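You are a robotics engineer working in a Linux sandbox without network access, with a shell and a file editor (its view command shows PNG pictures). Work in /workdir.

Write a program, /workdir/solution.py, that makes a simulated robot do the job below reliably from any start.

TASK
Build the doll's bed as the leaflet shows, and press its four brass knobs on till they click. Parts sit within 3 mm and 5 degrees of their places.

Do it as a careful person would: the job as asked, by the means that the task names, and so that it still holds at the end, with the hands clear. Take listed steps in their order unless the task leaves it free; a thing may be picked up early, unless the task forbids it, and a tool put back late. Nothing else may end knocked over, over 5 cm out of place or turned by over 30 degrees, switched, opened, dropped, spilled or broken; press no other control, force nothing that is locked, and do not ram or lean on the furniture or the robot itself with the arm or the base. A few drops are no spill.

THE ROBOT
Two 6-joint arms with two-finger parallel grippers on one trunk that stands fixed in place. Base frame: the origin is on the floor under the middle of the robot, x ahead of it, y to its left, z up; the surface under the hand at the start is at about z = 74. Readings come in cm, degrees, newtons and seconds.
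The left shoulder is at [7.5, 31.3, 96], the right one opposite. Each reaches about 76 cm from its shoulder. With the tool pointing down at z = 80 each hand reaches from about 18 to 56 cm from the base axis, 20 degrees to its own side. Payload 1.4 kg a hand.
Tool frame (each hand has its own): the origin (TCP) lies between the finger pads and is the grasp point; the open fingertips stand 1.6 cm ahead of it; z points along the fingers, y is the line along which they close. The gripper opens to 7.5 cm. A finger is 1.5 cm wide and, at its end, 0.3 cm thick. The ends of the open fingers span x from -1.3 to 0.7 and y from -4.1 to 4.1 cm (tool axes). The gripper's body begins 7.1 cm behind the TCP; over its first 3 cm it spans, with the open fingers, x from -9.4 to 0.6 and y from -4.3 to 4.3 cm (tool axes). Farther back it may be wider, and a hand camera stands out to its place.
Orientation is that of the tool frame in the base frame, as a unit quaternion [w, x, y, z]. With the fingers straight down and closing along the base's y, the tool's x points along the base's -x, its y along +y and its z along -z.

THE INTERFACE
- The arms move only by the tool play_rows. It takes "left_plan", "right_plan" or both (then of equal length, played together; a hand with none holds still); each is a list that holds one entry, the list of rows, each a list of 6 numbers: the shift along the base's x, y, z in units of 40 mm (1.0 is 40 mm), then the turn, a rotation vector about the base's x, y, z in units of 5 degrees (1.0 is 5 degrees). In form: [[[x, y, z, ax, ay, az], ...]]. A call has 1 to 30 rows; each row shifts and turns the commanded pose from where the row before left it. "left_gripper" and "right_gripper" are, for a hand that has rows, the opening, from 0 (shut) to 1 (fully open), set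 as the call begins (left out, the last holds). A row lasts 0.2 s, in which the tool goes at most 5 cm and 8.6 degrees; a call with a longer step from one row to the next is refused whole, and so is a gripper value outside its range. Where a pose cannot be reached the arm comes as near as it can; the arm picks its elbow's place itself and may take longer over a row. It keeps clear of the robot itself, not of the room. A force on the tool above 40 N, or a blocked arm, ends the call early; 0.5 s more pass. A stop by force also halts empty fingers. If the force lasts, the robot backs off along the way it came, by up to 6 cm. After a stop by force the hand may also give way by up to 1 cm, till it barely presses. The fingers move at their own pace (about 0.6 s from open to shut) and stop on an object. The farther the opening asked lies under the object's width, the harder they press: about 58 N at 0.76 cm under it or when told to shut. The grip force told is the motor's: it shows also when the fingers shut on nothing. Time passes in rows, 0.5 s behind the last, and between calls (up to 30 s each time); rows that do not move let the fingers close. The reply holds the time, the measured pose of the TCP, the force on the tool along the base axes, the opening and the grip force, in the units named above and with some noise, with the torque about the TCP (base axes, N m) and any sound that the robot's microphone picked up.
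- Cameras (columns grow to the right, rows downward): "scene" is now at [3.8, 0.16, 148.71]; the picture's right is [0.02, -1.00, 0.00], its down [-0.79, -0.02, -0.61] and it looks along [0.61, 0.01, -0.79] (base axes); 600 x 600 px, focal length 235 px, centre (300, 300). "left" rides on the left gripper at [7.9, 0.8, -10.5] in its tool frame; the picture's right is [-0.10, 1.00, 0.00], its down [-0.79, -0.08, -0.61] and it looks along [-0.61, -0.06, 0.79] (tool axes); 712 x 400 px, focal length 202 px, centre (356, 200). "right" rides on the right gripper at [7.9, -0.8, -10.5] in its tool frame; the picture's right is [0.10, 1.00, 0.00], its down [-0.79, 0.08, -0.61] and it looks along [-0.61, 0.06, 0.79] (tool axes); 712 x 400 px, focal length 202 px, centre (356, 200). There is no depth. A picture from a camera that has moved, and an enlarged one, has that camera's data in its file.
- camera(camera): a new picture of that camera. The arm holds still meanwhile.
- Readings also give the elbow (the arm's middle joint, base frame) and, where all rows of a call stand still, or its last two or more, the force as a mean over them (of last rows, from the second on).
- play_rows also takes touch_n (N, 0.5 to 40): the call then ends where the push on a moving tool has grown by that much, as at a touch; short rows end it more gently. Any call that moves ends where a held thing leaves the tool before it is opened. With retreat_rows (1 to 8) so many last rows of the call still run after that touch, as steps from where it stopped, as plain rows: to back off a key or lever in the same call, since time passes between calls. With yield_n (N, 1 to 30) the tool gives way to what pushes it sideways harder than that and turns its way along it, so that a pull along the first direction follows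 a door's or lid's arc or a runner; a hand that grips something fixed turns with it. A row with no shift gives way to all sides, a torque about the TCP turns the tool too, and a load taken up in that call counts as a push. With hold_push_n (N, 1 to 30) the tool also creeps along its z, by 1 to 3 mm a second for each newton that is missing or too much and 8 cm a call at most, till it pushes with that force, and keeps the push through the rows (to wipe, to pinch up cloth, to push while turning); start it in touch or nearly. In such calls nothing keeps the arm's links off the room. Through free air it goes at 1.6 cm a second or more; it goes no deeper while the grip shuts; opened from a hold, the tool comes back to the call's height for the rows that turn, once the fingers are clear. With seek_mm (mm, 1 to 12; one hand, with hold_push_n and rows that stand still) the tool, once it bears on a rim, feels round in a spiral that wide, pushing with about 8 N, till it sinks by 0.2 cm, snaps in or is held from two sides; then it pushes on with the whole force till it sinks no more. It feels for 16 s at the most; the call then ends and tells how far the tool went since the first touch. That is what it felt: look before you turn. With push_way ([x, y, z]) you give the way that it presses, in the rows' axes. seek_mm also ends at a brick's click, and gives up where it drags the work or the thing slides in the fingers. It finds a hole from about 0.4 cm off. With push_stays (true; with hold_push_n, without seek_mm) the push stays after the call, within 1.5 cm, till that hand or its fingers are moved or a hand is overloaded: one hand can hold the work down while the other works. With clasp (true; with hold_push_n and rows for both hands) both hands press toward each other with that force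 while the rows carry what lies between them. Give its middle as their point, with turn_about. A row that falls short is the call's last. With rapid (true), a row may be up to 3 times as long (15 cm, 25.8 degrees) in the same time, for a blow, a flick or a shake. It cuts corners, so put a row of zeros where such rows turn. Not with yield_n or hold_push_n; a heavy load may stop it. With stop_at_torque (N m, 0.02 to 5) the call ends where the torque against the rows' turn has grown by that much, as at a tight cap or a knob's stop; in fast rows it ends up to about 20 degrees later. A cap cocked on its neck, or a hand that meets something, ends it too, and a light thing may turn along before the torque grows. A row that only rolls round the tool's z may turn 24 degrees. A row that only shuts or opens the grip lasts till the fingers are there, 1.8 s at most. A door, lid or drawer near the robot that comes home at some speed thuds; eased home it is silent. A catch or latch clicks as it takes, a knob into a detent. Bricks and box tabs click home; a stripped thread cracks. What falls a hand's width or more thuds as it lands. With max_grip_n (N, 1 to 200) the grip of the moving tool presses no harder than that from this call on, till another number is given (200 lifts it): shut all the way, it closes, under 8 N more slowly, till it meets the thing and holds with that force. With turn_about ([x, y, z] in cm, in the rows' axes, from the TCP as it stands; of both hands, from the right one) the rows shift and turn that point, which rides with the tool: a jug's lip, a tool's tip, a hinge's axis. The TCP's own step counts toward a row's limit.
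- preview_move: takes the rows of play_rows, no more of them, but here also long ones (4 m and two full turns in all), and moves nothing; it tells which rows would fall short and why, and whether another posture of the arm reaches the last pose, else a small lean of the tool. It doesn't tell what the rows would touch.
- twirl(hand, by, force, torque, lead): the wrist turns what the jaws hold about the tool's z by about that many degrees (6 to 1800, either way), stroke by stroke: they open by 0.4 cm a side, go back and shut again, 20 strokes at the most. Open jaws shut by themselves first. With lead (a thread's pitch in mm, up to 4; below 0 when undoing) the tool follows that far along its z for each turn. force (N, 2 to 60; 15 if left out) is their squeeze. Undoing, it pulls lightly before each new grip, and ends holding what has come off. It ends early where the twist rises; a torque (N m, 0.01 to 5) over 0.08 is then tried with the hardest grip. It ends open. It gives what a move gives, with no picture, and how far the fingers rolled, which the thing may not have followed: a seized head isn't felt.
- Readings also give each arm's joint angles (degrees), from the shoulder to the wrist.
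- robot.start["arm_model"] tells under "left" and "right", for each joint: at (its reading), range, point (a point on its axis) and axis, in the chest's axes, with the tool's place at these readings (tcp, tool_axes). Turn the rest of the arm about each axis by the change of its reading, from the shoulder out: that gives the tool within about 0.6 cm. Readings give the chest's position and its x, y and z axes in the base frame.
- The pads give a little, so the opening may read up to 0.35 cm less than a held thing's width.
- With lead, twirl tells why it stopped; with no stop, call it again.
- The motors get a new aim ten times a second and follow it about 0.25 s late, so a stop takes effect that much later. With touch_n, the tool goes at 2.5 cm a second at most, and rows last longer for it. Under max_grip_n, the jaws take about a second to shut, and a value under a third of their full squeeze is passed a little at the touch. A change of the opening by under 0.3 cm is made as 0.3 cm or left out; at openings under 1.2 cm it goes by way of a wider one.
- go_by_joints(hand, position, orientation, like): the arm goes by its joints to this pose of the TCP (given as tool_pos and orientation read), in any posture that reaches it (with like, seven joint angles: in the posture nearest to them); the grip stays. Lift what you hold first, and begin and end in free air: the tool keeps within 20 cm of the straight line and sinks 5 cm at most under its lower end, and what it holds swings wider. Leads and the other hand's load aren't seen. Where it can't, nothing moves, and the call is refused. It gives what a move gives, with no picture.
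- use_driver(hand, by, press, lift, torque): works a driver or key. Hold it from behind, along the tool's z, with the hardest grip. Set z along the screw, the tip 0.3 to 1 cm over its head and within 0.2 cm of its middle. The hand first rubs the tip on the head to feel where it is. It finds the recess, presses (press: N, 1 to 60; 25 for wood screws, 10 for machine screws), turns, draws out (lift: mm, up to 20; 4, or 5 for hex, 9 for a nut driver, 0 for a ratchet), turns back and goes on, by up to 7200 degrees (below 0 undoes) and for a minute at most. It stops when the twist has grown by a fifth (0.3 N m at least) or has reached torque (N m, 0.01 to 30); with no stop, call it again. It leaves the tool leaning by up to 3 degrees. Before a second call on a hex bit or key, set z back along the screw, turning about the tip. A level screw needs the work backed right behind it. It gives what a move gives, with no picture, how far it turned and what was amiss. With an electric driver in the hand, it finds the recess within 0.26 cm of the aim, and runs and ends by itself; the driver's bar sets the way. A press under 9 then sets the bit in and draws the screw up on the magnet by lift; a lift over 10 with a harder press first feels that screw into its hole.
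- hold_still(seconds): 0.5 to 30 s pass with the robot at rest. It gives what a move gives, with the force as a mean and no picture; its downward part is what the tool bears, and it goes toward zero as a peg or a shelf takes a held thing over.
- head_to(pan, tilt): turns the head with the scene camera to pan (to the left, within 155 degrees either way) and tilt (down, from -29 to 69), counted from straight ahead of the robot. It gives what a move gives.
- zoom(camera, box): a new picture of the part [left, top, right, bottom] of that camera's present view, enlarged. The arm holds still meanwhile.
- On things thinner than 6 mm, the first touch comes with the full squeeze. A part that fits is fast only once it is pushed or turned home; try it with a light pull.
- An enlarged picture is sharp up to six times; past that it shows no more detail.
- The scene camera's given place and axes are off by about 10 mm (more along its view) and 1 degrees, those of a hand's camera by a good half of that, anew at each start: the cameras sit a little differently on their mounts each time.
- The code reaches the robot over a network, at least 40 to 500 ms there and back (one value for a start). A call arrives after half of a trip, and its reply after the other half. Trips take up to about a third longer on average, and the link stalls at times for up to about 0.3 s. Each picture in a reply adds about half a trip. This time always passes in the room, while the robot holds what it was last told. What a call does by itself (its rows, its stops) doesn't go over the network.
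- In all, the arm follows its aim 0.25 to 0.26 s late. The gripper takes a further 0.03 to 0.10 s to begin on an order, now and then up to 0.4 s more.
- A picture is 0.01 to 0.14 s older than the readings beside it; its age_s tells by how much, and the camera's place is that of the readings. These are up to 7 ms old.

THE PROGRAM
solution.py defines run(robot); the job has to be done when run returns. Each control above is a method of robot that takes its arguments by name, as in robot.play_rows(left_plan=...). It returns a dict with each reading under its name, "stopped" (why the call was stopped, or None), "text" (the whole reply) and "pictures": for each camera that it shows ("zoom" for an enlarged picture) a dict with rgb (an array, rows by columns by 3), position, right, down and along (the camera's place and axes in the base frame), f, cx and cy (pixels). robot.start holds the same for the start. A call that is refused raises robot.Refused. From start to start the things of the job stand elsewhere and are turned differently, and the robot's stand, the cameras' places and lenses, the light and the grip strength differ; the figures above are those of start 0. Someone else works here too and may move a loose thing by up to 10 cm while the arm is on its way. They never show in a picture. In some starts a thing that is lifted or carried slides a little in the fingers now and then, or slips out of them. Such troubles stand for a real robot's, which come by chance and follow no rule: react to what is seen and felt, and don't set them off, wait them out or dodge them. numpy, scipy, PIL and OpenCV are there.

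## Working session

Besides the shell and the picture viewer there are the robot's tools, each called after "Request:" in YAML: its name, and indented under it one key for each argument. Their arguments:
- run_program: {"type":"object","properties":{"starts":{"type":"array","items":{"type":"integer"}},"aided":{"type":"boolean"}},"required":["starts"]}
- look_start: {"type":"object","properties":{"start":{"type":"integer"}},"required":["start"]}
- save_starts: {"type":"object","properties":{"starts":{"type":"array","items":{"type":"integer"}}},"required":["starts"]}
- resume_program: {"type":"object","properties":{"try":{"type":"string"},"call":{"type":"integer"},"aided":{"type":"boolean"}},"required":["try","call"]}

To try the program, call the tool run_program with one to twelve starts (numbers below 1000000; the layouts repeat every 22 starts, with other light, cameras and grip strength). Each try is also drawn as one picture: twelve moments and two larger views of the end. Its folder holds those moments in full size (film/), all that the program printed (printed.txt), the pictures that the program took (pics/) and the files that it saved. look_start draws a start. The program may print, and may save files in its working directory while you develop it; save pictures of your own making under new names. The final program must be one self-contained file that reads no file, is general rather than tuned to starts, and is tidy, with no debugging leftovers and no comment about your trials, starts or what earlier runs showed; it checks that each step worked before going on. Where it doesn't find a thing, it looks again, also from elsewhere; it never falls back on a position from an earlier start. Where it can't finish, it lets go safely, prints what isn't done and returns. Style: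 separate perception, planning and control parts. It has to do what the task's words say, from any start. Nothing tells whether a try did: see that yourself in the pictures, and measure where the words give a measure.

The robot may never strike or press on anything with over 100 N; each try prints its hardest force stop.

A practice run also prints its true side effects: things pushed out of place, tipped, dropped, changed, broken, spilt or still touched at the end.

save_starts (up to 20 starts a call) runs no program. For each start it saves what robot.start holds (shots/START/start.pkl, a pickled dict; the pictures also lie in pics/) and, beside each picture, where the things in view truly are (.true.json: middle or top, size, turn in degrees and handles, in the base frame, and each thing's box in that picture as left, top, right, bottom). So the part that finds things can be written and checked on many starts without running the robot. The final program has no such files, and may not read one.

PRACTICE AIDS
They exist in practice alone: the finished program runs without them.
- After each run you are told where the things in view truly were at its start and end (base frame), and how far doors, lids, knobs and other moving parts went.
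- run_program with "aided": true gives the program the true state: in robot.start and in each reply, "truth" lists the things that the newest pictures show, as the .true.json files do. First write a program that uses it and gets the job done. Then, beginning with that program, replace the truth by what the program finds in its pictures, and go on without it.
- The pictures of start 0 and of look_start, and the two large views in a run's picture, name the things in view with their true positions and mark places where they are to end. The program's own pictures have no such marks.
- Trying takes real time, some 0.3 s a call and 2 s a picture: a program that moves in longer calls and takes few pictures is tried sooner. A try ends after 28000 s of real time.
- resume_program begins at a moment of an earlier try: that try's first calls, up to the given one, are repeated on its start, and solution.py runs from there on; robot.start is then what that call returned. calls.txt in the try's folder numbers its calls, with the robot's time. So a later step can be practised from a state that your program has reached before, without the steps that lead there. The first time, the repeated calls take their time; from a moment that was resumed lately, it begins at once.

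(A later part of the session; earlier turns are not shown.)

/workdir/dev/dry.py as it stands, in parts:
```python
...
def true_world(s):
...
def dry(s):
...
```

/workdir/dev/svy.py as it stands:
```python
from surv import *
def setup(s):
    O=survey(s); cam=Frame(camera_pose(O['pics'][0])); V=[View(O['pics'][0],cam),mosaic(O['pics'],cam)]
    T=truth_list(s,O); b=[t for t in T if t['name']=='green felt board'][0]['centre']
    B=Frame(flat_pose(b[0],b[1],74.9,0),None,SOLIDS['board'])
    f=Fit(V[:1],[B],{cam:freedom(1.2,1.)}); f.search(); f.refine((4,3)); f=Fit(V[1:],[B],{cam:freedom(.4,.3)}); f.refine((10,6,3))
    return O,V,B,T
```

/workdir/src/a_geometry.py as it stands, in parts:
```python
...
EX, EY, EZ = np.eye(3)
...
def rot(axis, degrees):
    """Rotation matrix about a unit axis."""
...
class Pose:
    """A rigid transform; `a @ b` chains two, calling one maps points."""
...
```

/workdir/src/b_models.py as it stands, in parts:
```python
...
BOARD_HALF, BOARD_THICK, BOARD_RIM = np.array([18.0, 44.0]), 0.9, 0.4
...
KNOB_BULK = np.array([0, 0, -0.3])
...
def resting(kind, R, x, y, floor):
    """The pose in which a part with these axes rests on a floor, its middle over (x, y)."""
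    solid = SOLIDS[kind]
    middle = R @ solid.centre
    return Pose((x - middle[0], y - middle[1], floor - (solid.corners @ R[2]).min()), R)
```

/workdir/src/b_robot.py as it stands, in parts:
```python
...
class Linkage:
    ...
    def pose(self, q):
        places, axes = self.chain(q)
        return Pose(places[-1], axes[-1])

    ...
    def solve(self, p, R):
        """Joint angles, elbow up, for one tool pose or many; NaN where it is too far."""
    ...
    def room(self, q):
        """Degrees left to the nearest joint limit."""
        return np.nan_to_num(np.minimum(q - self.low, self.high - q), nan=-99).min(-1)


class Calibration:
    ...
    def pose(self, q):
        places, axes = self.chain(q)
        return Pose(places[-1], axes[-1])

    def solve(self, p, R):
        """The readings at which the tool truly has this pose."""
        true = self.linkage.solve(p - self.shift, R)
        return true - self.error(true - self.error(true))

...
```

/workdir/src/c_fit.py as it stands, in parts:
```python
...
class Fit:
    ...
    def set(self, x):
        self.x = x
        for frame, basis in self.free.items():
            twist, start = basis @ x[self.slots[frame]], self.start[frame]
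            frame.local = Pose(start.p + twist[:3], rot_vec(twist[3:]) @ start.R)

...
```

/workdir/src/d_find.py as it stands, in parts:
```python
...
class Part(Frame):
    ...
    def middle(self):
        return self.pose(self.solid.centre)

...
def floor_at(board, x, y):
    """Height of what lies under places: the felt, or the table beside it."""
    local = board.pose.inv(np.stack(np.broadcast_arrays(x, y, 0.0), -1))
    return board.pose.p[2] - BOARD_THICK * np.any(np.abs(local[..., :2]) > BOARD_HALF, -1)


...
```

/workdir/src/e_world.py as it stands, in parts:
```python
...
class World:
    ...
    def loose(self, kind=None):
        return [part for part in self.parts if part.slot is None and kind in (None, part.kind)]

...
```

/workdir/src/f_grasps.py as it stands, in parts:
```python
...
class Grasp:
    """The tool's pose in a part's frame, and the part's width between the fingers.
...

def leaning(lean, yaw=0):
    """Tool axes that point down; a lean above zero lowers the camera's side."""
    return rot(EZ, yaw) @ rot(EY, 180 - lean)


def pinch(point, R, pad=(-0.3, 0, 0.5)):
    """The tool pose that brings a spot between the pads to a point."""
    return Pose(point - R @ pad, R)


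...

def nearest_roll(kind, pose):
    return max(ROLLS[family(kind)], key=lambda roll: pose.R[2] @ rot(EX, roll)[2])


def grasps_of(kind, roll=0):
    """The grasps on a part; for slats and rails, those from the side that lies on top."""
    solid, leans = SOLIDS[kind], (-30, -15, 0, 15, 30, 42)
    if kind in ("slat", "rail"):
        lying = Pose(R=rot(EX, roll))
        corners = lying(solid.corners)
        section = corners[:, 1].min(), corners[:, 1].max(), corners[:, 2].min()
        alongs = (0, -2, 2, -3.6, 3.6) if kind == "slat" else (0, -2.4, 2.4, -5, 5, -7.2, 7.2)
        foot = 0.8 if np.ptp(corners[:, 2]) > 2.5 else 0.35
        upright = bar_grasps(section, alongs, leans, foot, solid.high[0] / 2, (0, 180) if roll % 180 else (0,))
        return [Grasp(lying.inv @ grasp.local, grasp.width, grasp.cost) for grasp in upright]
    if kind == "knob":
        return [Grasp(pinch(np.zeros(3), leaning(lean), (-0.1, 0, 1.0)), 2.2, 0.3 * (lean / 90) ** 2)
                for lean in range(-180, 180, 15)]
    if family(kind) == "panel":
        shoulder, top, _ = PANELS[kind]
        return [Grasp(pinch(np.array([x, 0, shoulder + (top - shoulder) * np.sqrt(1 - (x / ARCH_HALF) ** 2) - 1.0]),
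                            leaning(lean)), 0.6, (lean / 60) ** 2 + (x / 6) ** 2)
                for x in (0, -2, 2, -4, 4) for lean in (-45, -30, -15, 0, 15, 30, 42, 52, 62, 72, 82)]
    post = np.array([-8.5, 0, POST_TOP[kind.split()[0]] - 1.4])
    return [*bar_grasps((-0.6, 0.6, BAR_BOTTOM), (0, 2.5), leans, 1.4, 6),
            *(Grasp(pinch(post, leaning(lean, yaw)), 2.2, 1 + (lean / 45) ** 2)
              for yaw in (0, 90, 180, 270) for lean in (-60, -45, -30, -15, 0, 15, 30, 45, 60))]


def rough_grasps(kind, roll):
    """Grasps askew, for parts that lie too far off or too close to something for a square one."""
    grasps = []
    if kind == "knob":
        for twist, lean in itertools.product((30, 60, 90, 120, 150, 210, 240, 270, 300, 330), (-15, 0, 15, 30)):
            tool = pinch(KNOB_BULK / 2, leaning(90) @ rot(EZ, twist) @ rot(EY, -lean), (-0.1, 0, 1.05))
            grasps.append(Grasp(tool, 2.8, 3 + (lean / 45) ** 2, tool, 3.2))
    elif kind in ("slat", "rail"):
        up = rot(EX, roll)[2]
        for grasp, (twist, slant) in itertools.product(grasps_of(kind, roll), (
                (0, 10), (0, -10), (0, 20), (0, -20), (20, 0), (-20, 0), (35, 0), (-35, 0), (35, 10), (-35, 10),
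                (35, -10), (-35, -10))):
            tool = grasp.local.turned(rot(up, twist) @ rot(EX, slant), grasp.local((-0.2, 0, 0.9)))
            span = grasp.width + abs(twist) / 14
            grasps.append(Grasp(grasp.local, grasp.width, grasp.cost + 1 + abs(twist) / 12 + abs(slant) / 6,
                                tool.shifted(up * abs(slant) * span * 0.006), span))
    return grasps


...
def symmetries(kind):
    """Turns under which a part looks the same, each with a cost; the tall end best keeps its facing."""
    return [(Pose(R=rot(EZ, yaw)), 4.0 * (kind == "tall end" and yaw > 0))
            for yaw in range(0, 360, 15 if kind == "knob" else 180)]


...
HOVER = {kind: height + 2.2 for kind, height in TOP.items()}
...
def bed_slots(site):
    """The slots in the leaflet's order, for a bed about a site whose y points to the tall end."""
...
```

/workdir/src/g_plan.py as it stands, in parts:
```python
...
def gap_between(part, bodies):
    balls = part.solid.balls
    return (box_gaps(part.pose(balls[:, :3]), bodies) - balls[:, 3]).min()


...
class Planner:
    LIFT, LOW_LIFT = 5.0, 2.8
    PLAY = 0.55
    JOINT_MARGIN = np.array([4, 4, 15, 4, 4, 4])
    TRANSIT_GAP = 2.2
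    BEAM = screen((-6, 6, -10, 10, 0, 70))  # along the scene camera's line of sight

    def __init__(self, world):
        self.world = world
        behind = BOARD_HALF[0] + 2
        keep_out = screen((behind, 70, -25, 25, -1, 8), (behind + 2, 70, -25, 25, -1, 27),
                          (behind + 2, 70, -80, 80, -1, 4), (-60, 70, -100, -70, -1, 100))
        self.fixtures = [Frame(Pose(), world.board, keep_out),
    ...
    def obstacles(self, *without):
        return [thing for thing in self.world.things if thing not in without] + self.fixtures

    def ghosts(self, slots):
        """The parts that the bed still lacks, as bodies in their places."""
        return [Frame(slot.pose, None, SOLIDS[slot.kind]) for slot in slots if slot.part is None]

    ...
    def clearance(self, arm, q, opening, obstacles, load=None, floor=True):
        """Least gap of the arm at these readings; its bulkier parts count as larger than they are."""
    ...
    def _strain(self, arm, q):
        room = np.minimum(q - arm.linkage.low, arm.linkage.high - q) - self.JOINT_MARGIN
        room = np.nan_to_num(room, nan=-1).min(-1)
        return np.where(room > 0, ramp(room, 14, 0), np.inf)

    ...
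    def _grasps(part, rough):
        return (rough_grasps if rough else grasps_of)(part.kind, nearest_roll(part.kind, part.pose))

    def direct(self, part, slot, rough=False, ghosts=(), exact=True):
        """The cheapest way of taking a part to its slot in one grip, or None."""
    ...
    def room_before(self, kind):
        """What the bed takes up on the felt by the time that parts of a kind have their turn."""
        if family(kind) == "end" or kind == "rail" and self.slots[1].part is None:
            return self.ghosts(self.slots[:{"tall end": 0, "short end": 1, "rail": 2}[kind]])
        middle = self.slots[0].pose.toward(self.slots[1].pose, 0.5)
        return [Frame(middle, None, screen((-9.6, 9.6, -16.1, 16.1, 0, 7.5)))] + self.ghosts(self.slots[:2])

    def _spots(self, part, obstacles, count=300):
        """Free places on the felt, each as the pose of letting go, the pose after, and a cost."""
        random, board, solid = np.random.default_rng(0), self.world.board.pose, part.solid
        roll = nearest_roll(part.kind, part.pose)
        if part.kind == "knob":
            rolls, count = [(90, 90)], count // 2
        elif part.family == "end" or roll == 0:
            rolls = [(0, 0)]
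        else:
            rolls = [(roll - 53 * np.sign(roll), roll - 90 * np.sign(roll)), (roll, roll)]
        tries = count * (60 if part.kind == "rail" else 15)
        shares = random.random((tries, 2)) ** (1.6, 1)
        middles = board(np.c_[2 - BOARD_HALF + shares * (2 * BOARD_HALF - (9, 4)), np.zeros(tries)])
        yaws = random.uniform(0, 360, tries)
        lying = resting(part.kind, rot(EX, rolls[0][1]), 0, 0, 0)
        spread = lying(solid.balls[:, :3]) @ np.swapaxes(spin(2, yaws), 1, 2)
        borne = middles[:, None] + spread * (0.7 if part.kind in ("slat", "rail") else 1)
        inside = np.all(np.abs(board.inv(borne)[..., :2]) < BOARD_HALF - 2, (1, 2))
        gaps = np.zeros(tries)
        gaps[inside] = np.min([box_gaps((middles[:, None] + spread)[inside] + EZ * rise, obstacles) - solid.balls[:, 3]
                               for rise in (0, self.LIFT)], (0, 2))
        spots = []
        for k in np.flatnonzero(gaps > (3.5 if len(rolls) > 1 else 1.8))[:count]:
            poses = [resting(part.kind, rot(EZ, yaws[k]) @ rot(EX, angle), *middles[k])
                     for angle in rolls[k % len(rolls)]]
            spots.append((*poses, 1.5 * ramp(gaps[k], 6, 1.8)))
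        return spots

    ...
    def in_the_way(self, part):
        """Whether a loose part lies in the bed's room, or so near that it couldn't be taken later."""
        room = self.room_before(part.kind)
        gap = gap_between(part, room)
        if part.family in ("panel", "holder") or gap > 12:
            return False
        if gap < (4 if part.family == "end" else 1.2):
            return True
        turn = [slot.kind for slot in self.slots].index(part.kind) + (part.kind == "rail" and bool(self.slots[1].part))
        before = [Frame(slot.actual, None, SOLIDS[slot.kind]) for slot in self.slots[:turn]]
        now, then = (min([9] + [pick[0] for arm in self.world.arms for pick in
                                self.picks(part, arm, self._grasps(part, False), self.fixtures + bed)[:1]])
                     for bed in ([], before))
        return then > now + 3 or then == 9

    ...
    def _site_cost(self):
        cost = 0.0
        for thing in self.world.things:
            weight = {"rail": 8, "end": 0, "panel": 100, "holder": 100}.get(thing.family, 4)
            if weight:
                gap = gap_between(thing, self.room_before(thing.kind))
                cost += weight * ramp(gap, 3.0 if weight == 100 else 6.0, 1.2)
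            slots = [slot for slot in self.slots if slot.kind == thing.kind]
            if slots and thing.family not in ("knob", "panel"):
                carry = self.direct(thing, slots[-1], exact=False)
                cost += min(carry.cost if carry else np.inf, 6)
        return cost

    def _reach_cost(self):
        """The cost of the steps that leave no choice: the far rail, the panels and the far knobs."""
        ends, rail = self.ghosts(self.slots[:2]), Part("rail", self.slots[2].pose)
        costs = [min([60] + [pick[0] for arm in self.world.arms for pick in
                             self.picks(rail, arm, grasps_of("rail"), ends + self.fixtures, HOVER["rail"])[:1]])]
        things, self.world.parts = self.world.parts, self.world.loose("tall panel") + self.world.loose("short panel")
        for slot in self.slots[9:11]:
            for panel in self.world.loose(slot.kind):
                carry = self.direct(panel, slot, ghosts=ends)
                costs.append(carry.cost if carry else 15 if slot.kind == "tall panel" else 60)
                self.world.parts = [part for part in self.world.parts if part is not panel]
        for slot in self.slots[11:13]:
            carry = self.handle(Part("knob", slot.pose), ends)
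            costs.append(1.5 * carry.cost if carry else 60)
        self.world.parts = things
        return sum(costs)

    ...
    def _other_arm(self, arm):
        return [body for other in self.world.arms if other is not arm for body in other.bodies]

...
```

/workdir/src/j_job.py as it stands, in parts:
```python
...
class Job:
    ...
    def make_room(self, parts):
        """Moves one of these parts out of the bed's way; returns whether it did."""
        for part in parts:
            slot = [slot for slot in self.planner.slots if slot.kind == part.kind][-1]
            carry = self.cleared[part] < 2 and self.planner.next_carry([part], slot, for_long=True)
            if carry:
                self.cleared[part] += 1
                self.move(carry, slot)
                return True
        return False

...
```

```bash
cd /workdir && cat > /tmp/t4.py <<'E'
import sys; sys.path.insert(0,'/workdir/dev')
from dry import *
W=true_world(5); P=Planner(W); board=W.board.pose
panel=W.loose('tall panel')[0]; a=W.arms[1]
for y in (2.5,3.25,4,4.75,5.5,7):
    P.slots=bed_slots(board@Pose((10.4-BOARD_HALF[0],y-15,0)))
    slot=P.slots[9]
    picks=P.picks(panel,a,grasps_of('tall panel'),P.obstacles())
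    print(y,round(P._site_cost(),1),len(picks),gap_between(W.holder,P.room_before('holder')))
    for c,g,t in picks:
        for turn,_ in symmetries('tall panel'):
            tool=slot.pose@turn@g.local
            qs=[a.calibration.solve(tool.p+EZ*h,tool.R) for h in (0,HOVER['tall panel'])]
            st=[float(P._strain(a,q)) for q in qs]
            if all(np.isfinite(q).all() for q in qs) and min(a.linkage.room(q) for q in qs)>0: print('   ',round(c,1),g.local.p.round(1),round(np.degrees(np.arccos(-tool.R[2,2]))),np.round(st,1),qs[0].round(),qs[1].round())
print(a.linkage.low,a.linkage.high)
E
python /tmp/t4.py
```

```text
2.5 184.9 29 0.4999996185302735
    1.4 [-0.6  0.  10.1] 62 [ 0. inf] [64. 48. 65. 28. 53. 44.] [64. 52. 31. 58. 53. 44.]
    1.5 [-2.6  0.  10. ] 62 [0. 1.] [66. 46. 68. 29. 54. 47.] [66. 48. 37. 57. 54. 47.]
    2.2 [-4.6  0.   9.6] 62 [0.  0.6] [68. 45. 71. 30. 55. 50.] [68. 46. 43. 57. 55. 50.]
    3.1 [-4.6  0.   9.5] 72 [0. 0.] [70. 43. 82.  9. 64. 41.] [70. 38. 64. 32. 64. 41.]
    3.9 [-2.6  0.   9.9] 72 [0. 0.] [68. 44. 80.  7. 62. 38.] [68. 39. 61. 31. 62. 38.]
3.25 140.4 29 1.2499996185302735
    1.5 [-2.6  0.  10. ] 62 [ 0. inf] [67. 48. 65. 31. 54. 47.] [67. 53. 29. 61. 54. 47.]
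    2.2 [-4.6  0.   9.6] 62 [ 0. inf] [69. 47. 67. 32. 55. 50.] [69. 49. 36. 60. 55. 50.]
    3.1 [-4.6  0.   9.5] 72 [0. 0.] [71. 44. 79. 11. 64. 41.] [71. 40. 60. 34. 64. 41.]
    3.9 [-2.6  0.   9.9] 72 [0. 0.] [69. 45. 77.  9. 62. 38.] [69. 42. 57. 33. 62. 38.]
4 73.5 29 1.9999996185302735
    2.2 [-4.6  0.   9.6] 62 [ 0. inf] [69. 49. 64. 34. 56. 51.] [69. 54. 26. 65. 56. 51.]
    3.1 [-4.6  0.   9.5] 72 [0. 0.] [71. 46. 76. 13. 64. 42.] [71. 43. 56. 36. 64. 42.]
    3.9 [-2.6  0.   9.9] 72 [0. 0.] [69. 47. 74. 11. 62. 39.] [69. 44. 53. 35. 62. 39.]
4.75 31.5 29 2.7499996185302735
    3.1 [-4.6  0.   9.5] 72 [0. 0.] [71. 48. 73. 15. 64. 42.] [71. 45. 51. 39. 64. 42.]
    3.9 [-2.6  0.   9.9] 72 [0.  0.2] [69. 49. 71. 13. 63. 39.] [69. 47. 48. 37. 63. 39.]
5.5 17.6 29 3.4999996185302735
    3.1 [-4.6  0.   9.5] 72 [0.  0.3] [72. 50. 69. 17. 64. 43.] [72. 48. 46. 41. 64. 43.]
    3.9 [-2.6  0.   9.9] 72 [0.  0.6] [69. 51. 67. 15. 63. 39.] [69. 50. 43. 40. 63. 39.]
7 17.4 29 4.999999618530273
    3.1 [-4.6  0.   9.5] 72 [ 0. inf] [72. 54. 62. 21. 65. 44.] [72. 55. 33. 49. 65. 44.]
    3.9 [-2.6  0.   9.9] 72 [ 0. inf] [70. 55. 59. 19. 63. 40.] [70. 58. 26. 49. 63. 40.]
[-148.  -88.   22.  -88.  -88. -118.] [173. 118. 175.  88.  88. 118.]
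```

```bash
cd /workdir && cat > /tmp/t4.py <<'E'
import sys; sys.path.insert(0,'/workdir/dev')
from dry import *
W=true_world(5); P=Planner(W); board=W.board.pose
panel=W.loose('tall panel')[0]; a=W.arms[1]
W.parts=W.loose('tall panel')+W.loose('short panel')
for y in (4,4.75,5.5,7):
    P.slots=bed_slots(board@Pose((10.4-BOARD_HALF[0],y-15,0)))
    slot=P.slots[9]; ends=P.ghosts(P.slots[:2])
    picks=P.picks(panel,a,grasps_of('tall panel'),P.obstacles()+ends)
    print(y,len(picks))
    for c,g,t in picks:
        for turn,_ in symmetries('tall panel'):
            tool=slot.pose@turn@g.local
            qs=[a.calibration.solve(tool.p+EZ*h,tool.R) for h in (0,.6,1.5,3,HOVER['tall panel'])]
            st=[float(P._strain(a,q)) for q in qs]
            if all(np.isfinite(q).all() for q in qs) and min(a.linkage.room(q) for q in qs)>0: print('   ',round(c,1),g.local.p.round(1),round(np.degrees(np.arccos(-tool.R[2,2]))),np.round(st,1),P.clearance(a,np.array(qs),1.7,P.obstacles(panel)+ends).round(2))
E
python /tmp/t4.py
```

```text
4 29
    2.2 [-4.6  0.   9.6] 62 [ 0.  0.  0.  0. inf] [-1.15 -1.13 -1.11 -1.09 -1.27]
    3.1 [-4.6  0.   9.5] 72 [0. 0. 0. 0. 0.] [-1.64 -1.58 -1.5  -1.37 -1.14]
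    3.9 [-2.6  0.   9.9] 72 [0. 0. 0. 0. 0.] [-0.98 -0.95 -0.89 -0.8  -0.68]
4.75 29
    3.1 [-4.6  0.   9.5] 72 [0. 0. 0. 0. 0.] [-1.91 -1.87 -1.81 -1.72 -1.61]
    3.9 [-2.6  0.   9.9] 72 [0.  0.  0.  0.  0.2] [-1.21 -1.19 -1.15 -1.09 -1.06]
5.5 29
    3.1 [-4.6  0.   9.5] 72 [0.  0.  0.  0.  0.3] [-2.15 -2.13 -2.09 -2.02 -2.02]
    3.9 [-2.6  0.   9.9] 72 [0.  0.  0.  0.  0.6] [-1.4  -1.39 -1.37 -1.33 -1.36]
7 29
    3.1 [-4.6  0.   9.5] 72 [ 0.  0.  0.  0. inf] [-2.5  -2.49 -2.49 -2.47 -2.49]
    3.9 [-2.6  0.   9.9] 72 [ 0.  0.  0.  0. inf] [-1.66 -1.67 -1.67 -1.67 -1.55]
```

```bash
cd /workdir && cat > /tmp/t4.py <<'E'
import sys; sys.path.insert(0,'/workdir/dev')
from dry import *
W=true_world(5); P=Planner(W); board=W.board.pose
panel=W.loose('tall panel')[0]; a=W.arms[1]
W.parts=W.loose('tall panel')+W.loose('short panel')
for y in (2.5,4,4.75,5.5,7):
    P.slots=bed_slots(board@Pose((10.4-BOARD_HALF[0],y-15,0)))
    slot=P.slots[9]; ends=P.ghosts(P.slots[:2])
    c=P.direct(panel,slot,ghosts=ends)
    print(y,c and (c.arm.side,c.cost,c.grasp.local.p,np.degrees(np.arccos(-c.pick.R[2,2]))))
    for b in W.arms: print('  ',len(P.picks(panel,b,grasps_of('tall panel'),P.obstacles()+ends)),len(P.picks(panel,b,grasps_of('tall panel'),None)))
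    if c:
        tool=c.release@c.grasp.local; print([c.arm.calibration.solve(tool.p+EZ*h,tool.R).round() for h in (0,11)],[c.arm.calibration.solve(c.pick.p+EZ*h,c.pick.R).round() for h in (0,5)])
E
python /tmp/t4.py
```

```text
2.5 ('left', np.float64(4.025044326914802), array([-4.57,  0.  ,  9.53]), np.float64(72.00000000000001))
   2 4
   29 33
[array([-41., -11., 160., -35., -38., -15.]), array([-41., -27., 141.,  -1., -38., -15.])] [array([-65.,  67.,  55.,   7., -60., -34.]), array([-65.,  63.,  51.,  14., -60., -34.])]
4 ('left', np.float64(5.483211787300055), array([-2.57,  0.  ,  9.87]), np.float64(72.00000000000001))
   2 4
   29 33
[array([-34., -10., 158., -37., -32., -12.]), array([-34., -26., 140.,  -3., -32., -12.])] [array([-63.,  69.,  50.,   7., -58., -32.]), array([-63.,  65.,  45.,  15., -58., -32.])]
4.75 ('left', np.float64(5.547817788029402), array([-2.57,  0.  ,  9.87]), np.float64(72.00000000000001))
   2 4
   29 33
[array([-33., -11., 159., -37., -31., -11.]), array([-33., -27., 141.,  -3., -31., -11.])] [array([-63.,  69.,  50.,   7., -58., -32.]), array([-63.,  65.,  45.,  15., -58., -32.])]
5.5 None
   2 4
   29 33
7 None
   2 4
   29 33
```

```bash
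cd /workdir && python - <<'E'
import re
p='src/g_plan.py'; s=open(p).read()
s=s.replace("    JOINT_MARGIN = np.array([4, 4, 15, 4, 4, 4])\n","    LOW_MARGIN, HIGH_MARGIN = np.array([4, 4, 15, 4, 4, 4]), np.array([4, 4, 9, 4, 4, 4])\n")
s=s.replace("room = np.minimum(q - arm.linkage.low, arm.linkage.high - q) - self.JOINT_MARGIN","room = np.minimum(q - arm.linkage.low - self.LOW_MARGIN, arm.linkage.high - self.HIGH_MARGIN - q)")
s=s.replace("""carry.cost if carry else 15 if slot.kind == "tall panel" else 60)""","""carry.cost if carry else 60)""")
s=s.replace("""            poses = [resting(part.kind, rot(EZ, yaws[k]) @ rot(EX, angle), *middles[k])
                     for angle in rolls[k % len(rolls)]]""","""            poses = [resting(part.kind, rot(EZ, yaws[k]) @ rot(EX, angle), *middles[k] + EZ * 0.6 * (angle % 90 > 0))
                     for angle in rolls[k % len(rolls)]]""")
open(p,'w').write(s)
E
cat > /tmp/t5.py <<'E'
import sys; sys.path.insert(0,'/workdir/dev')
from dry import *
for s in (10,11):
  W,P=dry(s)
  for part in W.loose('knob'):
    print(part.pose.p,P.in_the_way(part),gap_between(part,P.room_before('knob')))
    for rough in (False,True):
        print([ [(round(c,1),round(np.degrees(np.arccos(-t.R[2,2])))) for c,g,t in P.picks(part,a,P._grasps(part,rough),P.obstacles())[:5]] for a in W.arms], [len(P.picks(part,a,P._grasps(part,rough),P.fixtures)) for a in W.arms])
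E
python /tmp/t5.py; python dev/dry.py 0 5
```

```text
10 n15 y-12 3s ceR4 ckR5 eL2 eR1 rR2 rL3 sL1 _L4 sR1 sL1 _L5 sR2 sL5~ pR1!L pR0 kR3/3 _R4 kR1/0 _R6 kR1!L/0 FAIL near knob of the short end[([30, -16], 115, 90)] = 20 11s
[ 29.97 -15.47  75.1 ] True 1.0000003814697265
[[], []] [0, 0]
[[], []] [0, 0]
11 n15 y0 2s ckL5 ckR6 ckR4 eL1 eR3 rL3 rL1!L sL1 sL1!L sL1!L sL1!L sL6~!L pR2!L pR0 kL2/1 kR1/0 kR2!L/0 FAIL near knob of the short end[([29, 18], -14, 90)] = 17 7s
[29.13 17.51 75.1 ] False 1.7635640144348144
[[], []] [2, 0]
[[], []] [5, 0]
0 n15 y-5 3s ckR5 ckR5 ckR5 eL1 eR2 _L4 rR1 rL2!L sL1 sL3!L sL2!L sL1!L _L5 sL1!L pR1!L pR0 _R7 kR3!L/1 kR1/0 _R4 kR1!L/0 _R5 kR1/0 = 23 11s
5 n15 y6 3s csL5 ckR5 ckR5 eL1 eL2!L rL2 rL1!L sL1 sL1!L sL1 sL1!L sL2!L pL4 pR1 kR3/0 kR1/1 kR2!L/0 _L6 kL1!L/0 = 19 9s
```

```bash
cd /workdir && cat > /tmp/t6.py <<'E'
import sys; sys.path.insert(0,'/workdir/dev')
from dry import *
for s in range(20):
  W=true_world(s); P=Planner(W); out=[]
  for part in W.loose('knob'):
    if part.pose.tilt>120: continue
    c=part.middle; z=floor_at(W.board,*c[:2]); row=''
    for yaw in range(0,360,20):
        part.local=resting('knob',rot(EZ,yaw)@rot(EX,90),c[0],c[1],z)
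        ok=[any(P.picks(part,a,P._grasps(part,rough),P.obstacles()) for a in W.arms) for rough in (False,True)]
        row+='.' if ok[0] else 'r' if ok[1] else 'X'
    if set(row)!={'.'}: out.append(f'{c[:2].round(1)} {row}')
  print(s,W.board.pose.p[0]-18,*out)
E
time python /tmp/t6.py
```

```text
0 31.0 [ 45.7 -14.6] ........r........r
1 36.0 [ 56.9 -16.8] .r.....rr.r.....rr [ 44.5 -28.5] .......r........r.
2 36.0
3 36.0 [ 49.8 -36.2] .....rr.......rr..
4 31.0 [ 28.8 -17.1] ....XXr......rrr.. [ 31.6 -27.8] ...rrrr.....rrrr..
5 31.0 [58.7 -0.7] X.XXXrrXXX.XXr.XrX
6 31.0 [ 48.2 -10.2] rr....rrr.......rr [ 29.5 -32.4] ..XXXXXX...XXXXXX.
7 31.0 [ 29.4 -20.3] ..XXXXXX...XXXXXX. [ 29. -43.] ..rr.............. [ 50.8 -47.7] ..........r.......
8 31.0 [ 29.3 -21.5] ..rrX.rX...X....X.
9 36.0 [53.8 -1.1] ......r........... [ 42.1 -29.1] ......rr........r. [ 48.6 -40.8] ......r...........
10 31.0 [ 29.7 -34.4] ..XrXXrX...rrX.rX. [ 61.8 -27.6] .......r........r. [29.6 -7.1] ..rXX.X....r.r..X. [ 29.7 -15.6] ...XXXXXX..XXXXXXX
11 31.0 [29.2 17.8] ..rrXXrX.....XX...
12 36.0 [57.6 -2.5] rr.rr.rrrrrrr..rrr [ 57.  -15.5] .rXrrXrrX.rX.rXrrX
13 31.0 [ 53.7 -52. ] XrrXr...rXrrXr...r [ 38.4 -22.5] .....r............ [ 42.8 -12.2] r..r....rr.......r
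14 36.0 [ 58.  -38.1] ..r........r......
15 31.0 [ 46.6 -24. ] .......r........r.
16 31.0
17 36.0
18 36.0
19 36.0
real	1m8.799s
user	1m8.446s
sys	0m0.257s
```

```bash
cd /workdir && cat > /tmp/t7.py <<'E'
import sys; sys.path.insert(0,'/workdir/dev')
from dry import *
W=true_world(10); P=Planner(W)
part=[p for p in W.loose('knob') if abs(p.middle[1]+15.6)<1][0]
c=part.middle; a=W.arms[1]
for yaw in (90,60):
  part.local=resting('knob',rot(EZ,yaw)@rot(EX,90),c[0],c[1],74.0)
  for g in grasps_of('knob'):
    for turn,_ in symmetries('knob'):
        t=part.pose@turn@g.local
        if t.R[2,2]>-0.6 or abs(t.R[2,1])>0.1: continue
        q=a.calibration.solve(t.p,t.R)
        if not np.isfinite(q).all() or a.linkage.room(q)<0: continue
        f=lambda o,fl: float(P.clearance(a,q[None],3.3,o,floor=fl)[0].round(2))
        print(yaw,t.R[:,2].round(2),t.R[:,0].round(2),q.round(),float(P._strain(a,q)),'floor',f([],True),'trunk',f(P.fixtures[1:],False),'keep',f(P.fixtures[:1],False),'self',f([part],False))
E
python /tmp/t7.py
```

```text
90 [-0.71 -0.   -0.71] [-0.71  0.    0.71] [ 20.  70.  70.  83. -14.  14.] 0.9240533402230814 floor -2.1 trunk 2.44 keep 12.37 self 0.55
90 [-0.5  -0.   -0.87] [-0.87  0.    0.5 ] [ 22.  55.  89.  64. -11.  19.] 0.0 floor -0.25 trunk 5.43 keep 14.24 self 0.55
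90 [-0.26 -0.   -0.97] [-0.97  0.    0.26] [ 24.  41. 107.  46.  -6.  23.] 0.0 floor 0.23 trunk 3.36 keep 18.23 self 0.55
90 [ 0. -0. -1.] [-1.  0. -0.] [ 27.  29. 123.  28.   0.  27.] 0.0 floor 0.28 trunk -0.4 keep 23.55 self 0.55
90 [ 0.26 -0.   -0.97] [-0.97  0.   -0.26] [ 31.  20. 137.  10.   8.  31.] 0.0 floor 0.45 trunk -3.5 keep 29.04 self 0.55
90 [ 0.5  -0.   -0.87] [-0.87 -0.   -0.5 ] [ 37.  15. 151. -10.  18.  33.] 0.0 floor 0.43 trunk -3.5 keep 33.16 self 0.55
90 [ 0.71 -0.   -0.71] [-0.71 -0.   -0.71] [ 45.  18. 162. -35.  30.  35.] 0.7073302892234535 floor 0.38 trunk -3.5 keep 35.78 self 0.55
60 [ 0.61 -0.35 -0.71] [ 0.61 -0.35  0.71] [ 64.  40. 140.   5.  45. -84.] 0.0 floor -2.05 trunk -6.5 keep 37.38 self 0.55
60 [ 0.43 -0.25 -0.87] [ 0.75 -0.43  0.5 ] [ 57.  29. 143.   6.  30. -93.] 0.0 floor 0.01 trunk -2.86 keep 34.79 self 0.55
60 [ 0.22 -0.13 -0.97] [ 0.84 -0.48  0.26] [  49.   22.  142.   13.   15. -102.] 0.12867076445403366 floor 0.01 trunk -0.54 keep 31.08 self 0.55
60 [-0.  0. -1.] [ 0.87 -0.5  -0.  ] [  39.   21.  137.   22.   -0. -111.] 0.7840911777794588 floor 0.01 trunk 1.15 keep 27.49 self 0.55
60 [-0.61  0.35 -0.71] [-0.61  0.35  0.71] [ 10.  61.  89.  67. -27.  31.] 0.0 floor -2.1 trunk 4.47 keep 13.67 self 0.55
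60 [-0.43  0.25 -0.87] [-0.75  0.43  0.5 ] [ 13.  48. 103.  52. -20.  39.] 0.0 floor -0.25 trunk 6.85 keep 15.35 self 0.55
60 [-0.22  0.13 -0.97] [-0.84  0.48  0.26] [ 17.  36. 116.  38. -11.  46.] 0.0 floor -0.02 trunk 3.68 keep 19.12 self 0.55
60 [ 0. -0. -1.] [-0.87  0.5  -0.  ] [ 24.  27. 127.  26.   0.  54.] 0.0 floor 0.01 trunk 0.42 keep 23.93 self 0.55
60 [ 0.22 -0.13 -0.97] [-0.84  0.48 -0.26] [ 31.  21. 135.  16.  13.  61.] 0.0 floor 0.01 trunk -2.28 keep 28.87 self 0.55
60 [ 0.43 -0.25 -0.87] [-0.75  0.43 -0.5 ] [ 41.  19. 142.   8.  28.  68.] 0.0 floor 0.01 trunk -3.5 keep 32.4 self 0.55
60 [ 0.61 -0.35 -0.71] [-0.61  0.35 -0.71] [ 50.  22. 145.   3.  44.  76.] 0.0 floor 0.01 trunk -3.5 keep 34.67 self 0.55
```

View /workdir/shots/10/pics/000_scene.png

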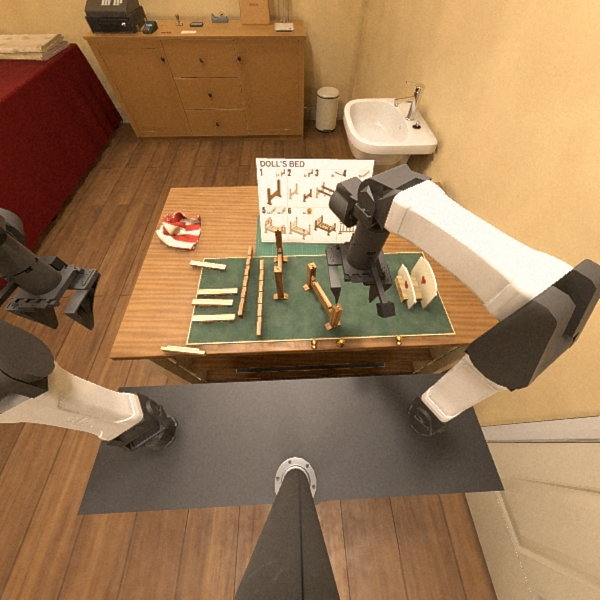

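```bash
cd /workdir && python - <<'E'
p='src/f_grasps.py'; s=open(p).read()
s=s.replace("""        return [Grasp(pinch(np.zeros(3), leaning(lean), (-0.1, 0, 1.0)), 2.2, 0.3 * (lean / 90) ** 2)
                for lean in range(-180, 180, 15)]""","""        return [Grasp(pinch(np.zeros(3), leaning(lean), (-0.1, 0, pad)), 2.2, 0.3 * (lean / 90) ** 2 + cost)
                for lean in range(-180, 180, 15) for pad, cost in KNOB_PADS]""")
s=s.replace("""        for twist, lean in itertools.product((30, 60, 90, 120, 150, 210, 240, 270, 300, 330), (-15, 0, 15, 30)):
            tool = pinch(KNOB_BULK / 2, leaning(90) @ rot(EZ, twist) @ rot(EY, -lean), (-0.1, 0, 1.05))
            grasps.append(Grasp(tool, 2.8, 3 + (lean / 45) ** 2, tool, 3.2))""","""        for twist, lean, (pad, cost) in itertools.product(range(30, 360, 30), (-15, 0, 15, 30), KNOB_PADS):
            tool = pinch(KNOB_BULK / 2, leaning(90) @ rot(EZ, twist) @ rot(EY, -lean), (-0.1, 0, pad))
            grasps += [Grasp(tool, 2.8, 3 + (lean / 45) ** 2 + cost, tool, 3.2)] * (twist != 180)""")
s=s.replace("""def leaning(lean, yaw=0):""","""KNOB_PADS = ((1.0, 0), (1.3, 2.5))  # where along the fingers a knob is held, and at what cost


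def leaning(lean, yaw=0):""")
open(p,'w').write(s)
E
time python /tmp/t6.py
```

```text
0 31.0
1 36.0 [ 56.9 -16.8] ........r........r
2 36.0
3 36.0
4 31.0 [ 28.8 -17.1] ....rr.......rrr.. [ 31.6 -27.8] ...rrrr.....rrrr..
5 31.0 [58.7 -0.7] ..rXrrrrX..rX...rX
6 31.0 [ 48.2 -10.2] ........r........r [ 29.5 -32.4] ....rrrr.....rrrr.
7 31.0 [ 29.4 -20.3] ...rr.......rr....
8 31.0 [ 29.3 -21.5] ...rr.............
9 36.0
10 31.0 [ 29.7 -34.4] ..rrr......rrr.... [ 61.8 -27.6] .......r........r. [29.6 -7.1] ..rrr......r.r.... [ 29.7 -15.6] ...rrr......rrr...
11 31.0 [29.2 17.8] ......r...........
12 36.0 [57.6 -2.5] r......rrr......rr [ 57.  -15.5] .rr.r...r.rr.rr..r
13 31.0 [ 53.7 -52. ] rrrr.....rrrr..... [ 42.8 -12.2] r........r........
14 36.0 [ 58.  -38.1] ..r........r......
15 31.0
16 31.0
17 36.0
18 36.0
19 36.0
real	1m57.425s
user	1m57.042s
sys	0m0.227s
```

```bash
cd /workdir && python - <<'E'
p='src/f_grasps.py'; s=open(p).read()
s=s.replace("""        return [Grasp(pinch(np.zeros(3), leaning(lean), (-0.1, 0, pad)), 2.2, 0.3 * (lean / 90) ** 2 + cost)
                for lean in range(-180, 180, 15) for pad, cost in KNOB_PADS]""","""        return knob_grasps(1.0, 0)""")
s=s.replace("""        for twist, lean, (pad, cost) in itertools.product(range(30, 360, 30), (-15, 0, 15, 30), KNOB_PADS):
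            tool = pinch(KNOB_BULK / 2, leaning(90) @ rot(EZ, twist) @ rot(EY, -lean), (-0.1, 0, pad))
            grasps += [Grasp(tool, 2.8, 3 + (lean / 45) ** 2 + cost, tool, 3.2)] * (twist != 180)""","""        grasps += knob_grasps(1.3, 2)
        for twist, half, lean, pad in itertools.product(range(30, 151, 30), (0, 180), (-15, 0, 15, 30), (1.05, 1.3)):
            tool = pinch(KNOB_BULK / 2, leaning(90) @ rot(EZ, twist + half) @ rot(EY, -lean), (-0.1, 0, pad))
            grasps.append(Grasp(tool, 2.8, 3 + (lean / 45) ** 2 + 8 * (pad - 1.05), tool, 3.2))""")
s=s.replace("""KNOB_PADS = ((1.0, 0), (1.3, 2.5))  # where along the fingers a knob is held, and at what cost


""","")
s=s.replace("""def nearest_roll(kind, pose):""","""def knob_grasps(pad, cost):
    \"\"\"Grasps across a knob's ball from all round, `pad` ahead of the tool's origin.\"\"\"
    return [Grasp(pinch(np.zeros(3), leaning(lean), (-0.1, 0, pad)), 2.2, cost + 0.3 * (lean / 90) ** 2)
            for lean in range(-180, 180, 15)]


def nearest_roll(kind, pose):""")
s=s.replace('''"""Grasps askew, for parts that lie too far off or too close to something for a square one."""''','''"""Grasps askew or shallow, for parts that lie too far off or too close to something for a square one."""''')
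open(p,'w').write(s)
p='src/g_plan.py'; s=open(p).read()
s=s.replace("""        turn = [slot.kind for slot in self.slots].index(part.kind) + (part.kind == "rail" and bool(self.slots[1].part))
""","""        turn = self.slots.index(self.last_slot(part.kind)) - (part.kind == "rail" and self.slots[1].part is None)
""")
s=s.replace("""    def ghosts(self, slots):""","""    def last_slot(self, kind):
        return [slot for slot in self.slots if slot.kind == kind][-1]

    def ghosts(self, slots):""")
s=s.replace("""            slots = [slot for slot in self.slots if slot.kind == thing.kind]
            if slots and thing.family not in ("knob", "panel"):
                carry = self.direct(thing, slots[-1], exact=False)""","""            if thing.family in ("end", "rail", "slat"):
                carry = self.direct(thing, self.last_slot(thing.kind), exact=False)""")
open(p,'w').write(s)
p='src/j_job.py'; s=open(p).read()
s=s.replace("""            slot = [slot for slot in self.planner.slots if slot.kind == part.kind][-1]
""","""            slot = self.planner.last_slot(part.kind)
""")
open(p,'w').write(s)
E
cat > /tmp/t8.py <<'E'
import sys; sys.path.insert(0,'/workdir/dev')
import dry as D
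from dry import *
orig=Planner.lookout; oc=Planner.clearance
def lk(self,arm,slot):
    got=[]
    def cl(s,a,q,op,obs,load=None,floor=True):
        r=oc(s,a,q,op,obs,load,floor); got.append((q,obs,r)); return r
    Planner.clearance=cl; r=orig(self,arm,slot); Planner.clearance=oc
    if got:
        q,obs,g=got[0]; n=len(self.obstacles()); w=len(self._other_arm(arm))
        parts=[oc(self,arm,q,7.5,o) for o in (obs[:n-2],obs[n-2:n-1],obs[n-1:n],obs[n:n+2*w],obs[-1:])]
        print(slot.name,arm.side,len(q),g.max().round(1),'ok by things/keepout/trunk/arm/beam',[(p>5).sum() for p in parts])
    else: print(slot.name,'no q')
    return r
Planner.lookout=lk
dry(1)
E
python /tmp/t8.py; grep -c "" runs/013_start1/log.txt; grep -n "keep_watch" runs/013_start1/log.txt | head -20
```

```text
short end left 143 11.9 ok by things/keepout/trunk/arm/beam [np.int64(126), np.int64(136), np.int64(46), np.int64(101), np.int64(38)]
far rail left 88 10.0 ok by things/keepout/trunk/arm/beam [np.int64(88), np.int64(88), np.int64(36), np.int64(79), np.int64(22)]
near rail right 51 4.3 ok by things/keepout/trunk/arm/beam [np.int64(51), np.int64(51), np.int64(15), np.int64(39), np.int64(12)]
slat 5 right 86 8.8 ok by things/keepout/trunk/arm/beam [np.int64(86), np.int64(86), np.int64(31), np.int64(65), np.int64(21)]
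slat 1 left 111 10.1 ok by things/keepout/trunk/arm/beam [np.int64(109), np.int64(111), np.int64(36), np.int64(86), np.int64(31)]
slat 4 right 68 7.6 ok by things/keepout/trunk/arm/beam [np.int64(68), np.int64(68), np.int64(23), np.int64(56), np.int64(17)]
slat 2 right 46 3.3 ok by things/keepout/trunk/arm/beam [np.int64(46), np.int64(46), np.int64(18), np.int64(28), np.int64(9)]
slat 3 right 59 5.0 ok by things/keepout/trunk/arm/beam [np.int64(59), np.int64(59), np.int64(24), np.int64(39), np.int64(12)]
tall panel left 28 3.8 ok by things/keepout/trunk/arm/beam [np.int64(28), np.int64(28), np.int64(16), np.int64(15), np.int64(4)]
short panel left 91 10.5 ok by things/keepout/trunk/arm/beam [np.int64(90), np.int64(91), np.int64(31), np.int64(75), np.int64(27)]
far knob of the tall end left 39 5.9 ok by things/keepout/trunk/arm/beam [np.int64(39), np.int64(39), np.int64(22), np.int64(35), np.int64(8)]
far knob of the short end left 89 11.0 ok by things/keepout/trunk/arm/beam [np.int64(86), np.int64(89), np.int64(44), np.int64(75), np.int64(26)]
near knob of the tall end left 7 1.0 ok by things/keepout/trunk/arm/beam [np.int64(7), np.int64(7), np.int64(3), np.int64(7), np.int64(1)]
near knob of the short end left 84 10.1 ok by things/keepout/trunk/arm/beam [np.int64(84), np.int64(84), np.int64(20), np.int64(41), np.int64(24)]
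1 n15 y-6 3s ckR4 ckR6 eL2 eR1 _L5 rR2 rL3!L sL1 _L6 sR3 sL1 sL2!L sL9~!L pR2!L pR1 _R6 kR3/5 kR2/1 kR2!L/0 kR1/0 = 20 11s
1736
```

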